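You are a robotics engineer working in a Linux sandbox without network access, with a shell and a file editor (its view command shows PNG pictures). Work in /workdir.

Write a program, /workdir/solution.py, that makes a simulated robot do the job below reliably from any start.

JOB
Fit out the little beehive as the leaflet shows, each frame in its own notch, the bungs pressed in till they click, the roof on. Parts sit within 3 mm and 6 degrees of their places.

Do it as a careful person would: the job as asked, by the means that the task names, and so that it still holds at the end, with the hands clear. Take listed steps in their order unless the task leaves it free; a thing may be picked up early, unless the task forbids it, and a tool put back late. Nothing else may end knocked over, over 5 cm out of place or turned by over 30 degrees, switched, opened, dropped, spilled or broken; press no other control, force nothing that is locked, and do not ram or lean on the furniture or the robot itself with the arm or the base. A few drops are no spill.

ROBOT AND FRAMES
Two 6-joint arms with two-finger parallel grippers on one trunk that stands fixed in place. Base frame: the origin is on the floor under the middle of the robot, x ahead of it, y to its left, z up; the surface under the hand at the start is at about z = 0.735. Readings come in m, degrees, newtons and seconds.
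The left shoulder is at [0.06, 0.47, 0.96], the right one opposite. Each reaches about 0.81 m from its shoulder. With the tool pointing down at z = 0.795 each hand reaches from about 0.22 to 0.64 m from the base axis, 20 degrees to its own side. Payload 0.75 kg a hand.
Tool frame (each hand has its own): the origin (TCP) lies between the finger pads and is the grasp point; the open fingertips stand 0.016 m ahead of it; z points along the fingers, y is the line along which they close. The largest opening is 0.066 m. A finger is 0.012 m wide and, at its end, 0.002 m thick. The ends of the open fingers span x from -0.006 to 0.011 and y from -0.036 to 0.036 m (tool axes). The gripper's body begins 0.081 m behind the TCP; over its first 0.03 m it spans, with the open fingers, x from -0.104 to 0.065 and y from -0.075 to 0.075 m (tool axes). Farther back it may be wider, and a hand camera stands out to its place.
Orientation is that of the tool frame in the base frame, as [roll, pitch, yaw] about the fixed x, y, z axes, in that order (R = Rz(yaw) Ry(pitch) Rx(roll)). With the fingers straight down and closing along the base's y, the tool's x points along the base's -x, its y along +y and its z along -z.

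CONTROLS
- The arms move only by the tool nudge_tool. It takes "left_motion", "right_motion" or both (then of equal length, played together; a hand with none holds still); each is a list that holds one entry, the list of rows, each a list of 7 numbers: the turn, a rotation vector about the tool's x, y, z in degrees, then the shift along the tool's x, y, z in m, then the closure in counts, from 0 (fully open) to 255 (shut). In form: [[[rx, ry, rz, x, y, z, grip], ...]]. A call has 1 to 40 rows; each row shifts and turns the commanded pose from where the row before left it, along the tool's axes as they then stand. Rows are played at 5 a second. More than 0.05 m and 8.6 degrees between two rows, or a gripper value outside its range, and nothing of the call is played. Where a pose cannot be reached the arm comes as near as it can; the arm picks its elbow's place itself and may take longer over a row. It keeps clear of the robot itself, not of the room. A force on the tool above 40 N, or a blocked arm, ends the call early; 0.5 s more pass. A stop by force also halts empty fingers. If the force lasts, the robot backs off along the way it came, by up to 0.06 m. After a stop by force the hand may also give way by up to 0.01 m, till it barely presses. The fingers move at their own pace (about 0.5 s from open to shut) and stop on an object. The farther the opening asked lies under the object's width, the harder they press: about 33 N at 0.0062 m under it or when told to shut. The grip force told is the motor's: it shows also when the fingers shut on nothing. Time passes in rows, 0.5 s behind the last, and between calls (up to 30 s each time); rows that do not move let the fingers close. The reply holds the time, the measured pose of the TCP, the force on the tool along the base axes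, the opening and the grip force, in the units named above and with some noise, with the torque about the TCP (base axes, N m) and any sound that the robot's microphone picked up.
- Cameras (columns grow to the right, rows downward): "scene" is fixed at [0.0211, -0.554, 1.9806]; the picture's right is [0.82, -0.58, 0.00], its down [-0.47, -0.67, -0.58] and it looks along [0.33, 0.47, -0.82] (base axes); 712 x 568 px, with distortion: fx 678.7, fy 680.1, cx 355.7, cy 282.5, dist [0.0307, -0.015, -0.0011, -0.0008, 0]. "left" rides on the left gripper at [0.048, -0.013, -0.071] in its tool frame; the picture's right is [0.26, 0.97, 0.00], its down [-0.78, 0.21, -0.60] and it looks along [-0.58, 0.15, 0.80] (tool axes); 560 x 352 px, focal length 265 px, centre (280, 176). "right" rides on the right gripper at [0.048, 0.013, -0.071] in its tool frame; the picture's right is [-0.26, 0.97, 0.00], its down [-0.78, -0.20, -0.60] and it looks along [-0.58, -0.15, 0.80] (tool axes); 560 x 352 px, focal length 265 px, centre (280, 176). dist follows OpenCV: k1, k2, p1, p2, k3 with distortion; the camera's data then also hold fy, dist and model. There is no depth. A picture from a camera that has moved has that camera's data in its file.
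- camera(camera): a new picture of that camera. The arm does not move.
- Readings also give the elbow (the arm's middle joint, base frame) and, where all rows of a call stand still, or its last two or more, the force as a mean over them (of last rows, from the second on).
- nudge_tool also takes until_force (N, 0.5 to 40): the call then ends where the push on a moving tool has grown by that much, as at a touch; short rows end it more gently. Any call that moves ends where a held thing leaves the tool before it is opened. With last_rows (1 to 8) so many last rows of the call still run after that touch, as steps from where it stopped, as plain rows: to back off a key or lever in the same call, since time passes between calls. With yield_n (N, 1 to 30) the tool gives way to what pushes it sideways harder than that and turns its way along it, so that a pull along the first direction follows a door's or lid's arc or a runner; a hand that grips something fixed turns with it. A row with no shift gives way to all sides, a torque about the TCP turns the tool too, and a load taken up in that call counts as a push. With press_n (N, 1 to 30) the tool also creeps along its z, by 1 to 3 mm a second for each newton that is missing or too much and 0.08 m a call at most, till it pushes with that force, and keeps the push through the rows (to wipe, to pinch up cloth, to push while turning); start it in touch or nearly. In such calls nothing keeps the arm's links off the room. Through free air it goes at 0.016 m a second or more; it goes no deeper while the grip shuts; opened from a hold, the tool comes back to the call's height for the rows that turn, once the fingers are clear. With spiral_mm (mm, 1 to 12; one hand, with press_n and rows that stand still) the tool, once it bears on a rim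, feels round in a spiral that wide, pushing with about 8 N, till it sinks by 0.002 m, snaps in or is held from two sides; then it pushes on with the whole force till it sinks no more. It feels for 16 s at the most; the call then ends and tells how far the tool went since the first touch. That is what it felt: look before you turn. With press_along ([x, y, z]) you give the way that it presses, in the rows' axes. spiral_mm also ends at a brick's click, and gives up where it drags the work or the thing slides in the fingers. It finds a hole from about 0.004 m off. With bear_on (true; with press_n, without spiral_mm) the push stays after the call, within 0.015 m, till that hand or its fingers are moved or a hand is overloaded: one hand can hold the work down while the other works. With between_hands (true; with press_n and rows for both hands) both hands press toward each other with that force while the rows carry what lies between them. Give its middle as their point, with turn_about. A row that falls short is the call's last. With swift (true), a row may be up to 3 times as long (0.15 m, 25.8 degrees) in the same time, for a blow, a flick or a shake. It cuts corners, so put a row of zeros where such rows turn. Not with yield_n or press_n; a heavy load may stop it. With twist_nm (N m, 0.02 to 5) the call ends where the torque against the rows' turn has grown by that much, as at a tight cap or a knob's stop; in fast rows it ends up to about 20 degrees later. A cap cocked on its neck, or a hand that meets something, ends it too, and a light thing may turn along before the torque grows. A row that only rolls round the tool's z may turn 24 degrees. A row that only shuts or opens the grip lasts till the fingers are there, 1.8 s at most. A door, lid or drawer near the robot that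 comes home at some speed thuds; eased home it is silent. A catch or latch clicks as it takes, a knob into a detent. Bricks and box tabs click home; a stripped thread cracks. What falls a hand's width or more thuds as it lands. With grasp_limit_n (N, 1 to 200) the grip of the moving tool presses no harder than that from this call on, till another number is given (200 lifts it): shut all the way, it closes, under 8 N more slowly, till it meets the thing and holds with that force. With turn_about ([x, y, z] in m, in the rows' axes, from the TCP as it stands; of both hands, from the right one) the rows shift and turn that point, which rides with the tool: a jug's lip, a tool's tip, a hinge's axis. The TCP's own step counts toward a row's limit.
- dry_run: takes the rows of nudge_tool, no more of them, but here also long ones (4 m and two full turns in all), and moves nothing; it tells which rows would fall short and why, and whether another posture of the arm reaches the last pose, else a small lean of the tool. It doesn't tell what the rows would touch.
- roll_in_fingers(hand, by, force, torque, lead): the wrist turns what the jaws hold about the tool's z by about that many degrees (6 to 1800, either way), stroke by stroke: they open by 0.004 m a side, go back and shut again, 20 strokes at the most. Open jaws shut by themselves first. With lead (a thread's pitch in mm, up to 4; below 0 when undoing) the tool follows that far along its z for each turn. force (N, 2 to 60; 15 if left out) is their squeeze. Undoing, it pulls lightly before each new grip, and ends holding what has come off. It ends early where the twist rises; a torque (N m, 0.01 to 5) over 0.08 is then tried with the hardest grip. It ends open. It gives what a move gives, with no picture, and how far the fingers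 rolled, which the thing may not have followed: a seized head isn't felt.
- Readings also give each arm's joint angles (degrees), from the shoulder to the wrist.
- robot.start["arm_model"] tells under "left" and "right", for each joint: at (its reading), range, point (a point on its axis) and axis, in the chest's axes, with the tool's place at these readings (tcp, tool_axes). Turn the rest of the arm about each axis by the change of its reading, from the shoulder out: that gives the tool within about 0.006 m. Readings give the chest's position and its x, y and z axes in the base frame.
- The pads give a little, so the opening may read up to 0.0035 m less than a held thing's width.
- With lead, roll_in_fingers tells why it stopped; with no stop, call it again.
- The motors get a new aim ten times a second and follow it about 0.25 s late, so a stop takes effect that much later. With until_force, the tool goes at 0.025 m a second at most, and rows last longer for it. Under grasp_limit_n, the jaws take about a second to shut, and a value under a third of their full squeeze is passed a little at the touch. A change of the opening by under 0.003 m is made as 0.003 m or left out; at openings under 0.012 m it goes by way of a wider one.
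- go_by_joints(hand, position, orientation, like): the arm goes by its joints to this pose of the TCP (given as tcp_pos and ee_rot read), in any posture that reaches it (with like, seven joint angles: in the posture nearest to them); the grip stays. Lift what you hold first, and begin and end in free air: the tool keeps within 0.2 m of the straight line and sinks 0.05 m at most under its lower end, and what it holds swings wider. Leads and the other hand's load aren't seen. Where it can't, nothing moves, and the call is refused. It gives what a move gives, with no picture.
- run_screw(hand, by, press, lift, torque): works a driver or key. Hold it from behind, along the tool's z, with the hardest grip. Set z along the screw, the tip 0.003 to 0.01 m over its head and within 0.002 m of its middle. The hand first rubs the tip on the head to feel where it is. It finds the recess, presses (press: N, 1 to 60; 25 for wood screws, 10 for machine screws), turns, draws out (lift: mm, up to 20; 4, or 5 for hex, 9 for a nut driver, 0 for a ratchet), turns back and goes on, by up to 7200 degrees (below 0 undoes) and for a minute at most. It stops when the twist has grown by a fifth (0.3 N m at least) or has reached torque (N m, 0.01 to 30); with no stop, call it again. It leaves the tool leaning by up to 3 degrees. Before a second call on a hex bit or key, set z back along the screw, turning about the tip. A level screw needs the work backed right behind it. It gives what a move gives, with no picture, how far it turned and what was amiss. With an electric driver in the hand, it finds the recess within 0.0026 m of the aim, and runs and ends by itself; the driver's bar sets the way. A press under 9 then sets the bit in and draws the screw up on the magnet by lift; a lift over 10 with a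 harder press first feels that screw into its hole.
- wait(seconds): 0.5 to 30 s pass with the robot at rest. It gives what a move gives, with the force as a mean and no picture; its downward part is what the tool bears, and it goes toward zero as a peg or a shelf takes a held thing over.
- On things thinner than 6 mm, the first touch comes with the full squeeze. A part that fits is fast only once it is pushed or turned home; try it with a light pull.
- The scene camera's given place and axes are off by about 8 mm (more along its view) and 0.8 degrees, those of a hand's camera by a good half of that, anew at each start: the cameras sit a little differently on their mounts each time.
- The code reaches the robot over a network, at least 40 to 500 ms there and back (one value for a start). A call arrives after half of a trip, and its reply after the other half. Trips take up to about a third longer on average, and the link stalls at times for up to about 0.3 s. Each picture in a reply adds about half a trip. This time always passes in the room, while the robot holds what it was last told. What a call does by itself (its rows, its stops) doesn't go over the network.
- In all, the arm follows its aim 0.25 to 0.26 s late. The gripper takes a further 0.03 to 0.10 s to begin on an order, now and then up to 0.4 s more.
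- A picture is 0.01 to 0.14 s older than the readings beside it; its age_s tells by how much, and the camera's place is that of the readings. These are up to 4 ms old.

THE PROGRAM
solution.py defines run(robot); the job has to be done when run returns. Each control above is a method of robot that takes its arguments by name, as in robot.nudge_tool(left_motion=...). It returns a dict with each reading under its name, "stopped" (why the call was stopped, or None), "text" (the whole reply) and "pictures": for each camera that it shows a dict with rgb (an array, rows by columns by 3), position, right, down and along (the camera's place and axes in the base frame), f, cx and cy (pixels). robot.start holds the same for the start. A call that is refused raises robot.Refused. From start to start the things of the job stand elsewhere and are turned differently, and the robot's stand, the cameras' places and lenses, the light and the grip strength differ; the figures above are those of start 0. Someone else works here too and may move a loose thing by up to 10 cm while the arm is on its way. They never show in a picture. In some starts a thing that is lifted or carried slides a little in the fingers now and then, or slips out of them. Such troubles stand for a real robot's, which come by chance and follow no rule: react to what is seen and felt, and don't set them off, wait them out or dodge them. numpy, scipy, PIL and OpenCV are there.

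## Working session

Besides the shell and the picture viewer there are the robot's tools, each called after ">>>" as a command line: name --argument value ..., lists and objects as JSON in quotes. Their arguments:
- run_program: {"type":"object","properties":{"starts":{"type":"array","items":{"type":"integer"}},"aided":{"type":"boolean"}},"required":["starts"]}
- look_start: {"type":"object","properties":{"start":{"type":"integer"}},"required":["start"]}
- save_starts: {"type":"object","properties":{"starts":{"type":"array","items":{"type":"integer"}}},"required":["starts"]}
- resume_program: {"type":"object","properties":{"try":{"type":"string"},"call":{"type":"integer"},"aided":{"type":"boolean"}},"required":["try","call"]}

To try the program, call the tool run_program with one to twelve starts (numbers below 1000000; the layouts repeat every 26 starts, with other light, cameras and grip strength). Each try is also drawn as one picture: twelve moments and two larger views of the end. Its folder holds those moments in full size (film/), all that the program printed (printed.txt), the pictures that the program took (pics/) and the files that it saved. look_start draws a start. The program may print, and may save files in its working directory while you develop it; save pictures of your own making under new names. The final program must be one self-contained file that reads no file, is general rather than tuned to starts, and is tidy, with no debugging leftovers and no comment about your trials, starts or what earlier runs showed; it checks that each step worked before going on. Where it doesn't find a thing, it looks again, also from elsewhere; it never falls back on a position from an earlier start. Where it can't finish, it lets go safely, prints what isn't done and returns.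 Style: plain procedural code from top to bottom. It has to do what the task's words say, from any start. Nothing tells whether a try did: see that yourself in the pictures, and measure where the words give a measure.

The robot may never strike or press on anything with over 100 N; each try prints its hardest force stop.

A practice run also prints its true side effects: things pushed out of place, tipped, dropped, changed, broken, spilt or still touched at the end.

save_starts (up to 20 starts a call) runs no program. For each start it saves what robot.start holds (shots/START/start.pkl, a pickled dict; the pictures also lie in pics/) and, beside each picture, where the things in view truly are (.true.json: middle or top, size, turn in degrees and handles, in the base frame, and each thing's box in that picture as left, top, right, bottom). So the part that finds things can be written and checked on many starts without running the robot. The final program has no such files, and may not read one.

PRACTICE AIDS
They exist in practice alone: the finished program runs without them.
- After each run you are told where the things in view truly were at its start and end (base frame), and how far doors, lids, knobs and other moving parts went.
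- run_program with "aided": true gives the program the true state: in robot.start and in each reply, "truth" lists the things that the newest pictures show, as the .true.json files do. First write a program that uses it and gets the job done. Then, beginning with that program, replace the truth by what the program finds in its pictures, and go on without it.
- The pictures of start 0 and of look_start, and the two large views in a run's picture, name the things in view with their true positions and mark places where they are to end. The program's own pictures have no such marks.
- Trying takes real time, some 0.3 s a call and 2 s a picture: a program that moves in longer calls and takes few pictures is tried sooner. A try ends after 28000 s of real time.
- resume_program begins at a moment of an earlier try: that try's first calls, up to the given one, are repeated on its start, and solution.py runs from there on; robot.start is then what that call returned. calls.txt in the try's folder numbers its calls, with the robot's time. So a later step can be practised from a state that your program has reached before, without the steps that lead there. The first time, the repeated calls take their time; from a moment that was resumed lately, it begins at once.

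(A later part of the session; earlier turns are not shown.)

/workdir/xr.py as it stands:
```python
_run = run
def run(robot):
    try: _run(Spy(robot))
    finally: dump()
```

```bash
cd /workdir && cat mk.sh && wc -l src/*.py dbg.py xr.py && ls runs | tail -20
```

```text
#!/bin/bash
# mk.sh [extra run file]: concatenates src parts
cd /workdir
cat src/[a-y]_*.py > core.py
if [ -n "$1" ]; then cat core.py dbg.py "$@" > solution.py; else cat core.py src/z_run.py > solution.py; fi
python3 -c "import ast;ast.parse(open('solution.py').read())"
   87 src/a_geo.py
  155 src/b_models.py
  160 src/c_vision.py
  170 src/d_arm.py
  123 src/e_space.py
  153 src/f_look.py
  272 src/g_find.py
  192 src/h_plan.py
  233 src/i_move.py
   91 src/j_job.py
   56 dbg.py
    4 xr.py
 1696 total
020_start16
021_start16
022_start16
022_start4
023_start16
023_start4
024_start16
025_start16
026_start16
027_start16
028_start16
029_start16
030_start16
031_start16
032_start1
032_start2
032_start3
032_start4
032_start7
032_start9
```

```bash
cd /workdir && cat src/a_geo.py src/b_models.py
```

```text
"""Fits out the little beehive with two arms, guided by the cameras.

Every thing of the kit is a set of convex solids whose edges are fitted to the pictures. The hive
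serves to calibrate both arms; then each part is found, gripped, measured in the fingers, put in
its place and checked there. Lengths are in m, those of the solids in mm, angles in degrees.
"""
import itertools

import cv2
import numpy as np
from scipy.optimize import lsq_linear
from scipy.spatial import ConvexHull, KDTree
from scipy.spatial.transform import Rotation

random = np.random.default_rng(1)
X, Y, Z = np.eye(3)


# ---------------------------------------------------------------- poses

def turn(axis, degrees):
    """Rotation matrices about axis 0, 1 or 2."""
    angle = np.radians(degrees)
    i, j = (axis + 1) % 3, (axis + 2) % 3
    R = np.zeros(np.shape(angle) + (3, 3))
    R[..., axis, axis] = 1
    R[..., i, i] = R[..., j, j] = np.cos(angle)
    R[..., j, i], R[..., i, j] = np.sin(angle), -np.sin(angle)
    return R


def pose(R=np.eye(3), p=(0, 0, 0)):
    T = np.zeros(np.broadcast_shapes(R.shape[:-2], np.shape(p)[:-1]) + (4, 4))
    T[..., :3, :3], T[..., :3, 3], T[..., 3, 3] = R, p, 1
    return T


def shift(p):
    return pose(p=p)


def inverse(T):
    R = np.swapaxes(T[..., :3, :3], -1, -2)
    return pose(R, -(R @ T[..., :3, 3:])[..., 0])


def apply(T, points):
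    return np.asarray(points) @ np.swapaxes(T[..., :3, :3], -1, -2) + T[..., None, :3, 3]


def as_pose(step):
    """The pose of a step: a shift and a rotation vector in radians."""
    return pose(Rotation.from_rotvec(step[..., 3:]).as_matrix(), step[..., :3])


def as_step(T):
    return np.concatenate([T[..., :3, 3], Rotation.from_matrix(T[..., :3, :3]).as_rotvec()], -1)


def adjoint(T):
    """Carries a small step in the frame T over into the frame that T is given in."""
    R = T[:3, :3]
    return np.block([[R, np.cross(T[:3, 3], R.T).T], [0 * R, R]])


def spread(mm, degrees):
    """Standard deviations of a step."""
    return np.r_[np.broadcast_to(mm, 3) / 1000, np.radians(np.broadcast_to(degrees, 3))]


def covariance(mm, degrees, frame=np.eye(4)):
    """Covariance of a step whose deviations are given in another frame."""
    root = adjoint(frame) * spread(mm, degrees)
    return root @ root.T


def between(start, end, count):
    """Poses along the straight way from start to end, the start left out."""
    return start @ as_pose(np.linspace(0, 1, count + 1)[1:, None] * as_step(inverse(start) @ end))


def apart(A, B):
    """Distance and angle between two poses."""
    step = as_step(inverse(A) @ B)
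    return np.linalg.norm(step[..., :3], axis=-1), np.degrees(np.linalg.norm(step[..., 3:], axis=-1))


# ---------------------------------------------------------------- shapes of the kit

def box(x0, x1, y0, y1, z0, z1):
    return np.array([[x, y, z] for x in (x0, x1) for y in (y0, y1) for z in (z0, z1)], float)


def bevelled(x0, x1, y0, y1, z0, z1, by):
    return np.vstack([box(x0, x1, y0, y1, z0, z1 - by), box(x0 + by, x1 - by, y0 + by, y1 - by, z0, z1)])


def rounded(x0, x1, y0, y1, z0, z1, by):
    return np.vstack([box(x0, x1, y0 + by, y1 - by, z0 + by, z1 - by), box(x0 + by, x1 - by, y0, y1, z0 + by, z1 - by),
                      box(x0 + by, x1 - by, y0 + by, y1 - by, z0, z1)])


def ring(x, y, z, radius, count=24):
    angle = np.arange(count) * 2 * np.pi / count
    return np.c_[x + radius * np.cos(angle), y + radius * np.sin(angle), np.full(count, z)]


def turned(x, y, profile, count=24):
    return np.vstack([ring(x, y, z, radius, count) for z, radius in profile])


def mirrored(axis, *solids):
    flip = 1 - 2 * np.eye(3)[axis]
    return list(solids) + [(stuff, corners * flip) for stuff, corners in solids]


NOTCHES = [(97, 19.1), (63, 19.1), (29, 19.1), (-5, 19.1), (-39, 19.1), (-66, 11.1), (-95, 15.1)]


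def hive_solids():
    """The hive: x leads from its entrance to its back, z up from its feet."""
    solids = [('teal', box(-66, 66, -127, 127, 13.6, 23.4)), ('teal', rounded(-85, -60, -40.2, 40.2, 12, 21.8, 2)),
              ('black', box(-66.3, -66, -20, 20, 21.8, 33.8))]
    solids += mirrored(0, ('teal', box(59.9, 66, -114.9, 114.9, 23.4, 116.1)),
                       ('wood', box(49.8, 59.9, -114.9, 114.9, 23.4, 98.9)))
    solids += mirrored(1, ('teal', box(-66, 66, 114.9, 127, 23.4, 116.1)),
                       ('metal', box(-81.6, -66, 25.8, 31, 21.8, 39.8)),
                       ('metal', box(-81.6, -79.1, 18, 25.8, 21.8, 39.8)),
                       ('wood', rounded(-124.2, -60, 19.9, 36.2, 2, 11.8, 2)),
                       ('peg', turned(-101, 28, [(11.8, 2.9), (23.8, 2.9), (24.9, 2)], 12)),
                       *mirrored(0, ('wood', box(48, 62.5, 100.5, 116.8, 0, 13.6))))
    edges = [114.9] + [y + side * width / 2 for y, width in NOTCHES for side in (1, -1)] + [-114.9]
    for high, low in zip(edges[::2], edges[1::2]):
        crest = box(49.8, 59.9, low + (low > -114), high - (high < 114), 115, 117)
        solids += mirrored(0, ('wood', np.vstack([box(49.8, 59.9, low, high, 98.9, 115), crest])))
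    return solids


def frame_solids(bar, comb):
    return [(bar, box(-59, 59, -9, 9, 71, 82)), ('comb', box(-39, 39, -comb, comb, 7, 71)),
            ('wood', box(-39, 39, -8, 8, 0, 7))] + mirrored(0, ('wood', box(39, 45.5, -8, 8, 0, 71)))


def holder_solids(x, y, height):
    return (mirrored(1, ('holder', box(-x, x, y - 3.3, y, 0, height)))
            + mirrored(0, ('holder', box(x - 3.3, x, 3.3 - y, y - 3.3, 0, height))))


def finger_solids(width):
    """The fingers in the tool's frame: a wedge, a bulge and a base each."""
    wedge = np.array([[8, 0.36, 16.2], [-1.55, 0.1, 15.6], [8, 1.85, 16.2], [-1.55, 1.6, 15.6],
                      [21, 7, -47], [-27.5, 7.2, -57], [21, 28.8, -47], [-27.5, 33, -57]])
    bulge = turned(14.5, -51.4, [(7.8, 12.9), (25, 12.9)], 16)[:, [0, 2, 1]]
    aside = Y * width * 500
    return mirrored(1, ('wedge', wedge + aside), ('bulge', bulge + aside), ('base', box(-25, 24, 8, 25, -68, -54) + aside))


HAND_BODY = [('rail', box(-27, 30, -75, 75, -111, -81)), ('motor', box(-30, 30, -25, 25, -215, -111)),
             ('bracket', box(-65, -30, -14, 14, -135, -112)), ('camera', box(30, 65, -25, 25, -90, -62)),
             ('block', apply(pose(turn(1, 25), [-82.5, 0, -104.6]), box(-22, 22, -22, 22, -30, 0)))]
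SOLIDS = {
    'hive': hive_solids(),
    'block': [('red', box(-6, 6, -25, 25, 8, 30)), ('red', bevelled(-6, 6, -13, 13, 30, 44, 1))]
    + mirrored(1, ('red', box(-6, 6, 6, 25, 0, 8))),
    'landing': [('yellow', box(-19.5, 19.5, -40, 40, 0, 7.6)), ('yellow', bevelled(-19.5, -9.5, -18, 18, 7.6, 19.6, 1))],
    'honey': frame_solids('yellow', 8),
    'brood': frame_solids('brown', 8),
    'foundation': frame_solids('white', 1.5),
    'excluder': [('metal', box(-59, 59, -5, 5, 76.5, 87)), ('metal', box(-42.3, 42.3, -3, 3, 0, 8))]
    + mirrored(0, ('metal', box(42.3, 48.2, -3, 3, 0, 76.5))),
    'feeder': [('green', box(-59, 59, -7, 7, 73.3, 84))] + mirrored(1, ('green', box(-46.8, 46.8, 13.8, 17, 0, 72.2)))
    + mirrored(0, ('green', box(43.6, 46.8, -13.8, 13.8, 0, 72.2))),
    'crown': [('wood', box(-66, 66, -127, 127, 3.9, 10.6)), ('wood', box(-57.6, 57.6, -7, 7, 10.6, 27.8))]
    + mirrored(0, ('wood', box(57.6, 66, -127, 127, 10.6, 30)))
    + mirrored(1, ('wood', box(-57.6, 57.6, 118.4, 127, 10.6, 30)), ('wood', box(-47.5, 47.5, 94, 113, 0, 3.9))),
    'bung': [('black', turned(0, 0, [(7, 14), (20.8, 14), (22, 12.8)])), ('cork', turned(0, 0, [(0, 7.5), (1.5, 9), (7, 9)]))],
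    'roof': [('teal', bevelled(-8, 8, -45, 45, 38.3, 58.2, 1.5)), ('tin', box(-75.7, 75.7, -136.7, 136.7, 33, 38.3)),
             ('teal', box(-75.7, 75.7, -136.7, 136.7, 0, 33))],
    'frame holder': holder_solids(50, 12.8, 12),
    'excluder holder': holder_solids(51.6, 6.6, 10),
    'board': [('grey', box(-175, 155, -440, 440, -9, 0))],
    'table': [('wood', box(-2000, 2000, -2000, 2000, -500, -9))],
    'stand': [('black', box(-500, 180, -650, 650, 0, 840))],
    'leaflet': [('paper', box(0, 150, -235, 235, 0, 305))],
    'clutter': [('any', box(-400, 300, -700, 700, 0, 95))],
}
HOLES = {'landing': [ring(4, y, 7.6, 3.55, 16) for y in (-28, 28)], 'crown': [ring(0, y, 10.6, 9.4) for y in (-69.5, 69.5)]}


def build_model(solids, holes=(), gap=2.0):
    """Points along those edges of the solids that can show, and the solids' bounding planes."""
    planes, edges = [], [(a, b, Z, Z, -1) for hole in holes for a, b in zip(hole, np.roll(hole, 1, 0))]
    for number, (_, corners) in enumerate(solids):
        hull = ConvexHull(corners)
        faces = hull.equations
        planes.append(faces[np.unique(faces.round(4) + 0.0, axis=0, return_index=True)[1]])
        for face, neighbours in enumerate(hull.neighbors):
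            for corner, other in enumerate(neighbours):
                if other > face and faces[face, :3] @ faces[other, :3] < 0.9999:
                    ends = corners[np.delete(hull.simplices[face], corner)]
                    edges.append((*ends, faces[face, :3], faces[other, :3], number))
    start, end, first, second, solid = map(np.array, zip(*edges))
    length = np.linalg.norm(end - start, axis=1)
    count = np.maximum(1, np.round(length / gap)).astype(int)
    edge = np.repeat(np.arange(len(edges)), count)
    points = start[edge] + (end - start)[edge] * np.concatenate([(np.arange(n) + 0.5) / n for n in count])[:, None]
    first, second, solid = first[edge], second[edge], solid[edge]
    most = max(map(len, planes))
    planes = np.array([np.resize(faces, (most, 4)) for faces in planes])

    # An edge is gone where a solid of the same stuff continues one of its faces, or where it is buried.
    ways = np.array([first - second, second - first, first + second])
    inside = np.array([(planes[..., :3] @ (points + 0.2 * way).T + planes[..., 3:]).max(1) < 0 for way in ways])
    inside &= np.arange(len(solids))[:, None] != solid
    beside = np.where(inside.any(1), inside.argmax(1), -1)
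    filled = (beside >= 0).sum(0)
    stuff = np.array([name for name, _ in solids] + ['hole'])
    keep = (solid < 0) | (filled % 2 == 0) | ((filled == 1) & (stuff[beside[:2].max(0)] != stuff[solid]))
    outward = ways[np.where(beside[2] < 0, 2, np.where(beside[0] < 0, 0, 1)), np.arange(len(points))]
    samples = dict(points=points / 1000, along=((end - start) / count[:, None])[edge] / 1000, outward=outward / 4000,
                   first=first, second=second, stuff=stuff[solid], convex=(filled == 0) & (solid >= 0),
                   smooth=(solid >= 0) & ((first * second).sum(1) > 0.85))
    return dict({key: value[keep] for key, value in samples.items()}, planes=planes * [1, 1, 1, 0.001],
                boxes=np.array([[corners.min(0), corners.max(0)] for _, corners in solids]) / 1000)


def surface_points(solids, gap):
    """The solids' corners, and points on their faces about gap apart."""
    points = []
    for _, corners in solids:
        triangles = corners[ConvexHull(corners).simplices]
        count = int(2 * np.ptp(corners, axis=0).max() / gap) + 1
        shares = np.array([(i, j, count - i - j) for i in range(count + 1) for j in range(count + 1 - i)]) / count
        dense = np.vstack([corners, *(shares @ triangles)])
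        points += [corners[::len(corners) // 12 + 1], dense[np.unique(np.round(dense / gap), axis=0, return_index=True)[1]]]
    return np.unique(np.vstack(points), axis=0) / 1000


MODELS = {kind: build_model(solids, HOLES.get(kind, ()), 2.0 if kind not in ('table', 'stand', 'clutter') else 200)
          for kind, solids in SOLIDS.items()}
```

```bash
cd /workdir && cat src/c_vision.py src/d_arm.py
```

```text
# ---------------------------------------------------------------- fitting shapes to pictures

def project(picture, points):
    """Pixels of points that are given in the camera's frame."""
    depth = np.maximum(points[..., 2], 1e-3)
    x, y = points[..., 0] / depth, points[..., 1] / depth
    if picture.get('dist') is not None:
        k1, k2, p1, p2 = picture['dist'][:4]
        r = np.minimum(x * x + y * y, 1)
        radial = 1 + k1 * r + k2 * r * r
        x, y = x * radial + 2 * p1 * x * y + p2 * (r + 2 * x * x), y * radial + p1 * (r + 2 * y * y) + 2 * p2 * x * y
    return np.stack([picture['f'] * x + picture['cx'], (picture.get('fy') or picture['f']) * y + picture['cy']], -1) - 0.5


def pixel_values(image, pixels, outside):
    column, row = np.moveaxis(np.round(pixels).astype(int), -1, 0)
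    height, width = image.shape[:2]
    values = image[np.clip(row, 0, height - 1), np.clip(column, 0, width - 1)]
    values[(column < 2) | (column > width - 3) | (row < 2) | (row > height - 3)] = outside
    return values


def develop(shot):
    """A picture of the robot with what the fitting needs; 'view' takes points into the camera's frame."""
    axes = Rotation.from_matrix(np.array([shot['right'], shot['down'], shot['along']], float).T).as_matrix()
    return dict(shot, view=inverse(pose(axes, shot['position'])), hidden=np.zeros(shot['rgb'].shape[:2], bool),
                light=cv2.GaussianBlur(shot['rgb'].astype(np.float32) + 30, (0, 0), 0.7),
                hsv=cv2.cvtColor(cv2.GaussianBlur(shot['rgb'].astype(np.float32), (0, 0), 1), cv2.COLOR_RGB2HSV))


def mask_of(picture, solids, T):
    """The pixels that solids at the pose T cover."""
    mask = np.zeros(picture['rgb'].shape[:2], np.uint8)
    for _, corners in solids:
        local = apply(picture['view'] @ T, corners / 1000)
        if local[:, 2].max() > 0.01:
            cv2.fillConvexPoly(mask, cv2.convexHull(np.clip(project(picture, local), -9000, 9000).round().astype(np.int32)), 1)
    return cv2.dilate(mask, np.ones((5, 5), np.uint8)) > 0


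def free_share(model, eye, points):
    """How much of each line of sight from eye to the points is free of the model's solids."""
    planes = model['planes'].astype(np.float32)
    height = (planes[..., :3] @ eye.astype(np.float32) + planes[..., 3])[..., None]
    rise = planes[..., :3] @ (points - eye).T.astype(np.float32)
    crossing = -height / np.where(rise == 0, np.float32(1e-12), rise)
    entry = np.where(rise < 0, crossing, 0).max(1)
    return np.where(entry < np.where(rise >= 0, crossing, 1).min(1), entry, 1).min(0)


def unscreened(eye, points, screens):
    """Which of the points can be seen from eye past the screens (model, pose)."""
    seen = np.ones(len(points), bool)
    for model, T in screens:
        seen[seen] = free_share(model, apply(inverse(T), [eye])[0], apply(inverse(T), points[seen])) == 1
    return seen


def shown(picture, model, T, screens=(), in_view=True):
    """Edge points of the model at the pose T that the camera can see, about three pixels apart."""
    local = picture['view'] @ T
    eye = inverse(local)[:3, 3]
    points = apply(local, model['points'])
    pixels = project(picture, points)
    first, second = (((eye - model['points']) * model[face]).sum(1) > 0 for face in ('first', 'second'))
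    good = (points[:, 2] > 0.015) & (~model['smooth'] | (first != second)) & (first | second | ~model['convex'])
    if in_view:
        good &= ~pixel_values(picture['hidden'], pixels, True)
    index = np.flatnonzero(good)
    size = np.linalg.norm(project(picture, points[index] + model['along'][index] @ local[:3, :3].T) - pixels[index], axis=1)
    index = index[np.diff(np.floor(np.cumsum(np.minimum(size / 3, 1))), prepend=0) > 0]
    lifted = apply(T, model['points'][index] + model['outward'][index])
    index = index[unscreened(inverse(picture['view'])[:3, 3], lifted, [(model, T), *screens])]

    # An edge that shows close behind a nearer one would be mistaken for it.
    pairs = index[KDTree(pixels[index]).query_pairs(4, output_type='ndarray')]
    depth = points[pairs, 2]
    return np.setdiff1d(index, pairs[depth > depth[:, ::-1] * (1 + 12 / picture['f'])])


def edge_offsets(picture, model, T, index, reach):
    """For each edge point: pixels to the nearest edge of the picture, its strength, and how a step of T moves the point."""
    local = picture['view'] @ T
    points = apply(local, model['points'][index])
    pixels = project(picture, points)
    tangent = project(picture, points + 0.1 * model['along'][index] @ local[:3, :3].T) - pixels
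    tangent /= np.linalg.norm(tangent, axis=1, keepdims=True) + 1e-12
    normal = np.c_[-tangent[:, 1], tangent[:, 0]]
    slope = np.c_[normal, -(normal * points[:, :2]).sum(1) / points[:, 2]] * (picture['f'] / points[:, 2:]) @ local[:3, :3]
    ticks = np.arange(-reach - 1, reach + 1.01, 0.5)
    line = pixels[:, None] + ticks[:, None] * normal[:, None]
    profile = sum(cv2.remap(picture['light'], (line + side * tangent[:, None]).astype(np.float32), None, cv2.INTER_LINEAR,
                            borderMode=cv2.BORDER_REPLICATE) for side in (-1.2, 0, 1.2))
    contrast = np.linalg.norm((profile[:, 2:] - profile[:, :-2]) / profile.mean(1, keepdims=True), axis=2)
    before, here, after, ticks = contrast[:, :-2], contrast[:, 1:-1], contrast[:, 2:], ticks[2:-2]
    peak = (here >= before) & (here > after) & (here > 0.03) & ~pixel_values(picture['hidden'], line[:, 2:-2], True)
    merit = peak * np.sqrt(np.minimum(here, 0.6)) * np.exp(-0.5 * (ticks / (0.6 * reach)) ** 2)
    best = np.arange(len(index)), merit.argmax(1)
    found = merit[best] > 0
    offset = ticks[best[1]] + 0.25 * (before - after)[best] / np.minimum((before - 2 * here + after)[best], -1e-6)
    return found * offset, found * np.minimum(here[best] / 0.15, 1), np.c_[slope, np.cross(model['points'][index], slope)]


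def refine(views, T, expected, doubt, reaches=(8, 5, 3, 2, 2)):
    """Fits a pose to the edges in views (picture, model, screens), given what was expected and with what covariance."""
    prior = np.linalg.inv(doubt)
    for number, reach in enumerate(reaches):
        if number % 2 == 0:
            indices = [shown(picture, model, T, screens) for picture, model, screens in views]
        found = [edge_offsets(picture, model, T, index, reach) for (picture, model, _), index in zip(views, indices) if len(index)]
        if not found:
            return dict(pose=expected, doubt=doubt, score=0.0, count=0, strain=0.0)
        offset, strength, jacobian = map(np.concatenate, zip(*found))
        away, step = as_step(inverse(expected) @ T), np.zeros(6)
        for scale in (0.5, 0.5, 0.3, 0.3):
            weight = strength / (1 + ((offset - jacobian @ step) / (scale * reach)) ** 2) ** 2 * 2 / reach ** 2
            information = jacobian.T * weight @ jacobian + prior
            step = np.linalg.solve(information, jacobian.T * weight @ offset - prior @ away)
        T = T @ as_pose(step)
    score = np.mean(strength * np.exp(-0.5 * ((offset - jacobian @ step) / 0.8) ** 2))
    return dict(pose=T, doubt=np.linalg.inv(information), score=score, count=len(offset), strain=(away + step) @ prior @ (away + step))


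def edge_maps(picture, blur):
    """How near each pixel lies to an edge, for each of twelve directions."""
    if ('edges', blur) not in picture:
        across, down = (cv2.Sobel(np.log(picture['light']), -1, *way) / 8 for way in ((1, 0), (0, 1)))
        a, b, c = (across * across).sum(2), (down * down).sum(2), (across * down).sum(2)
        strength, angle = np.clip((np.sqrt(a + b) - 0.02) / 0.1, 0, 1) * ~picture['hidden'], np.arctan2(2 * c, a - b)
        disc = cv2.getStructuringElement(cv2.MORPH_ELLIPSE, (2 * blur + 1, 2 * blur + 1))
        maps = [cv2.GaussianBlur(strength * np.maximum(np.cos(angle - k * np.float32(np.pi / 6)), 0) ** 6, (0, 0), 0.8) for k in range(12)]
        maps = np.dstack([cv2.GaussianBlur(cv2.dilate(one, disc), (0, 0), 0.6 * blur) for one in maps])
        maps[picture['hidden']] = maps[:2] = maps[-2:] = maps[:, :2] = maps[:, -2:] = 0.2
        picture['edges', blur] = (250 * maps).astype(np.uint8)
    return picture['edges', blur]


def rough_scores(picture, model, poses, index, blur):
    """How well these edge points lie on the picture's edges, for many poses."""
    maps, scores = edge_maps(picture, blur), []
    index = index[::len(index) // 90 + 1]
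    for first in range(0, len(poses), 4000):
        local = (picture['view'] @ poses[first:first + 4000]).astype(np.float32)
        pixels = project(picture, apply(local, model['points'][index].astype(np.float32)))
        tangent = project(picture, apply(local, (model['points'] + model['along'])[index].astype(np.float32))) - pixels
        direction = np.round(np.arctan2(tangent[..., 0], -tangent[..., 1]) * (12 / np.pi)).astype(int) % 12
        column, row = (np.clip(pixels[..., k] + 0.5, 0, maps.shape[1 - k] - 1).astype(int) for k in (0, 1))
        scores.append(maps[row, column, direction].sum(1) / 250 / max(len(index), 1))
    return np.concatenate(scores)


def search(views, expected, doubt, tries=3000, keep=5):
    """Like refine, but it first tries many poses that the covariance allows."""
    poses = expected @ as_pose(random.normal(size=(tries, 6)) @ np.linalg.cholesky(doubt).T)
    scores = sum(rough_scores(picture, model, poses, shown(picture, model, expected, screens), 4) for picture, model, screens in views)
    starts = [expected, *poses[np.argsort(-scores)[:keep]]]
    return max((refine(views, start, expected, doubt, (10, 8, 5, 3, 2, 2)) for start in starts),
               key=lambda fit: (fit['score'] - 0.3) * fit['count'] - fit['strain'] / 2)


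# ---------------------------------------------------------------- the arms

HANDS = ('left', 'right')
OTHER = {'left': 'right', 'right': 'left'}
SIDE = {'left': -1, 'right': 1}
UPPER_ARM, FOREARM, TOOL = np.array([0.06, 0, 0.2999]), 0.3, 0.19973
STRAIGHT = np.degrees(np.arctan2(UPPER_ARM[0], UPPER_ARM[2]))
LOWEST, HIGHEST = np.array([-175, -104, 15, -175, 8, -175]), np.array([175, 70, 178, 175, 126, 175])
STIFFNESS = np.array([200, 265, 227, 57, 60, 10])
OPEN = 0.066
arms, sounds = {}, []


def shoulder(hand):
    return np.array([0.06, -0.47 * SIDE[hand], 0.96])


def linkage(hand, q):
    """Elbow, wrist and tool pose that an arm without faults has at the joint angles q."""
    q = np.moveaxis(q, -1, 0)
    upper = turn(2, SIDE[hand] * q[0]) @ turn(1, q[1])
    lower = upper @ turn(1, q[2])
    elbow = shoulder(hand) + upper @ UPPER_ARM
    wrist = elbow + FOREARM * lower[..., 2]
    R = lower @ turn(2, SIDE[hand] * q[3]) @ turn(1, q[4]) @ turn(2, SIDE[hand] * q[5])
    return elbow, wrist, pose(R, wrist + TOOL * R[..., 2])


def tool_pose(hand, q=None):
    """Where the tool truly is when the joints read q, or as they read now."""
    arm = arms[hand]
    return arm['base'] @ linkage(hand, (arm['q'] if q is None else q) + arm['offsets'])[2] @ arm['flange']


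def joints_for(hand, T):
    """Joint readings that bring the tool truly to the poses T; a straight elbow means out of reach."""
    arm = arms[hand]
    T = inverse(arm['base']) @ T @ inverse(arm['flange'])
    x, y, z = np.moveaxis(T[..., :3, 3] - TOOL * T[..., :3, 2] - shoulder(hand), -1, 0)
    upper, square = np.linalg.norm(UPPER_ARM), x * x + y * y + z * z
    bend = np.arccos(np.clip((square - upper ** 2 - FOREARM ** 2) / (2 * upper * FOREARM), -1, 1))
    lift = np.arctan2(np.hypot(x, y), z) - np.arctan2(FOREARM * np.sin(bend), upper + FOREARM * np.cos(bend))
    waist = np.arctan2(y, x)
    M = np.swapaxes(turn(2, np.degrees(waist)) @ turn(1, np.degrees(lift + bend)), -1, -2) @ T[..., :3, :3]
    q = np.degrees(np.stack([waist, lift, bend, np.arctan2(M[..., 1, 2], M[..., 0, 2]), np.arccos(np.clip(M[..., 2, 2], -1, 1)),
                             np.arctan2(M[..., 2, 1], -M[..., 2, 0])], -1))
    return q * [SIDE[hand], 1, 1, SIDE[hand], 1, SIDE[hand]] + [0, -STRAIGHT, STRAIGHT, 0, 0, 0] - arm['offsets']


def joint_room(q):
    """Degrees left to the nearest limit of a joint."""
    return np.minimum(q - LOWEST, HIGHEST - q).min(-1)


def derivative(function, values, size=0.01):
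    """Steps in its own frame that the pose function(values) makes for a change of each value."""
    back = inverse(function(values))
    return np.array([as_step(back @ function(values + size * unit)) for unit in np.eye(len(values))]).T / size


def note_pose(hand, read):
    """Sharpens the coarse joint readings with the finer reading of the tool's pose."""
    arm, noise = arms[hand], spread(0.1, 0.05)
    jacobian = derivative(lambda q: linkage(hand, q)[2], arm['q']) / noise[:, None]
    miss = as_step(inverse(linkage(hand, arm['q'])[2]) @ read) / noise
    arm['q'] = arm['q'] + np.linalg.solve(jacobian.T @ jacobian + np.eye(6) / 0.06 ** 2, jacobian.T @ miss)


def read_pose(hand, reply):
    return pose(Rotation.from_euler('xyz', reply[hand + '_ee_rot'], degrees=True).as_matrix(), reply[hand + '_tcp_pos'])


def note_readings(reply):
    sounds.append(str(reply.get('heard')))
    for hand, arm in arms.items():
        arm['q'], arm['width'] = np.delete(reply[hand + '_joint angles'], 2), reply[hand + '_grip_width']
        arm['force'] = np.array(reply[hand + '_wrist_force'])
        note_pose(hand, read_pose(hand, reply))
    return reply


def lever_of(hand, q):
    T = linkage(hand, q)[2]
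    return np.hypot(*(T[:3, 3] - 0.12 * T[:3, 2] - shoulder(hand))[:2])


def lag(hand, q, way):
    """How far the soft joints rest from their command after moving this way (1, -1, or 0 for the middle)."""
    lever = lever_of(hand, q)
    forward = np.array([-0.1, 1.3 * lever - 0.45, -0.2, -0.15, -0.05, -0.15])
    backward = np.array([0.1, 5.4 * lever - 0.05, 0.75, 0.15, 0.35, 0.15])
    return (forward + backward + way * (forward - backward)) / 2


def grip_counts(width):
    return int(round(255 * (1 - np.clip(width / OPEN, 0, 1))))


def send(robot, hand, commands, **options):
    """Leads the arm's command through these joint angles, a row each, or more where a row would be too long."""
    arm, rows, reached = arms[hand], [], []
    for command in commands:
        start = reached[-1] if reached else arm['command']
        length, angle = apart(linkage(hand, start)[2], linkage(hand, command)[2])
        count = int(max(length / 0.04, angle / 7, np.abs(command - start).max() / 9)) + 1
        way = np.linspace(start, command, count + 1)
        poses = linkage(hand, way)[2]
        steps = as_step(inverse(poses[:-1]) @ poses[1:])
        rows += np.c_[np.degrees(steps[:, 3:]), steps[:, :3], np.full(count, grip_counts(arm['grip']))].tolist()
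        reached += list(way[1:])
    for first in range(0, len(rows), 40):
        reply = note_readings(robot.nudge_tool(**{hand + '_motion': [rows[first:first + 40]]}, **options))
        arm['command'] = reached[:first + 40][-1]
        if reply['stopped']:
            arm['command'] = arm['q'] - lag(hand, arm['q'], 0)
            return False
    return True


def follow(robot, hand, path, touching=False):
    """Moves the joints along a path, taking up their play wherever one of them turns back."""
    arm = arms[hand]
    before = last = arm['q']
    behind, way, commands = before - arm['command'], np.zeros(6), []
    for q in path:
        way = np.where(np.abs(q - last) > 0.02, np.sign(q - last), way)
        needed = np.where(way != 0, lag(hand, q, way), behind)
        if np.abs(needed - behind).max() > 0.6:
            commands.append(last - behind - 0.9 * (needed - behind))
        commands.append(q - needed)
        last, behind = q, needed
    done = send(robot, hand, commands)
    if done and not touching:
        behind = arm['q'] - arm['command']
        possible = np.clip(behind, lag(hand, arm['q'], 1), lag(hand, arm['q'], -1))
        moved = (way != 0) & (np.ptp(np.vstack([before, *path[:-1], arm['q']]), axis=0) > 0.1)
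        arm['command'] = arm['command'] + 0.8 * (behind - np.where(moved, lag(hand, arm['q'], way), possible))
    return done


def eased(start, end, hand):
    """Joint angles from start to end, slow at both ends."""
    length, angle = apart(tool_pose(hand, start), tool_pose(hand, end))
    count = int(max(length / 0.028, angle / 5, np.abs(end - start).max() / 5.5)) + 2
    return start + (end - start) * (1 - np.cos(np.linspace(0, np.pi, count + 1)[1:, None])) / 2


def slide(robot, hand, target, pace=0.008, touching=False):
    """Moves the tool straight to a pose near by."""
    start = tool_pose(hand)
    length, angle = apart(start, target)
    path = joints_for(hand, between(start, target, int(max(length / pace, angle / 3)) + 1))
    return follow(robot, hand, np.clip(path, LOWEST, HIGHEST), touching)


def set_grip(robot, hand, width, **options):
    arms[hand]['grip'] = width
    return send(robot, hand, [arms[hand]['command']], **options)


def start_arms(robot):
    for hand in HANDS:
        camera = inverse(develop(robot.start['pictures'][hand])['view'] @ read_pose(hand, robot.start))
        arms[hand] = dict(base=np.eye(4), offsets=np.zeros(6), flange=np.eye(4), given_camera=camera, camera=camera,
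                          grip=OPEN, held=None)
    note_readings(robot.start)
    for hand, arm in arms.items():
        arm['command'] = arm['q'] - lag(hand, arm['q'], 0)
```

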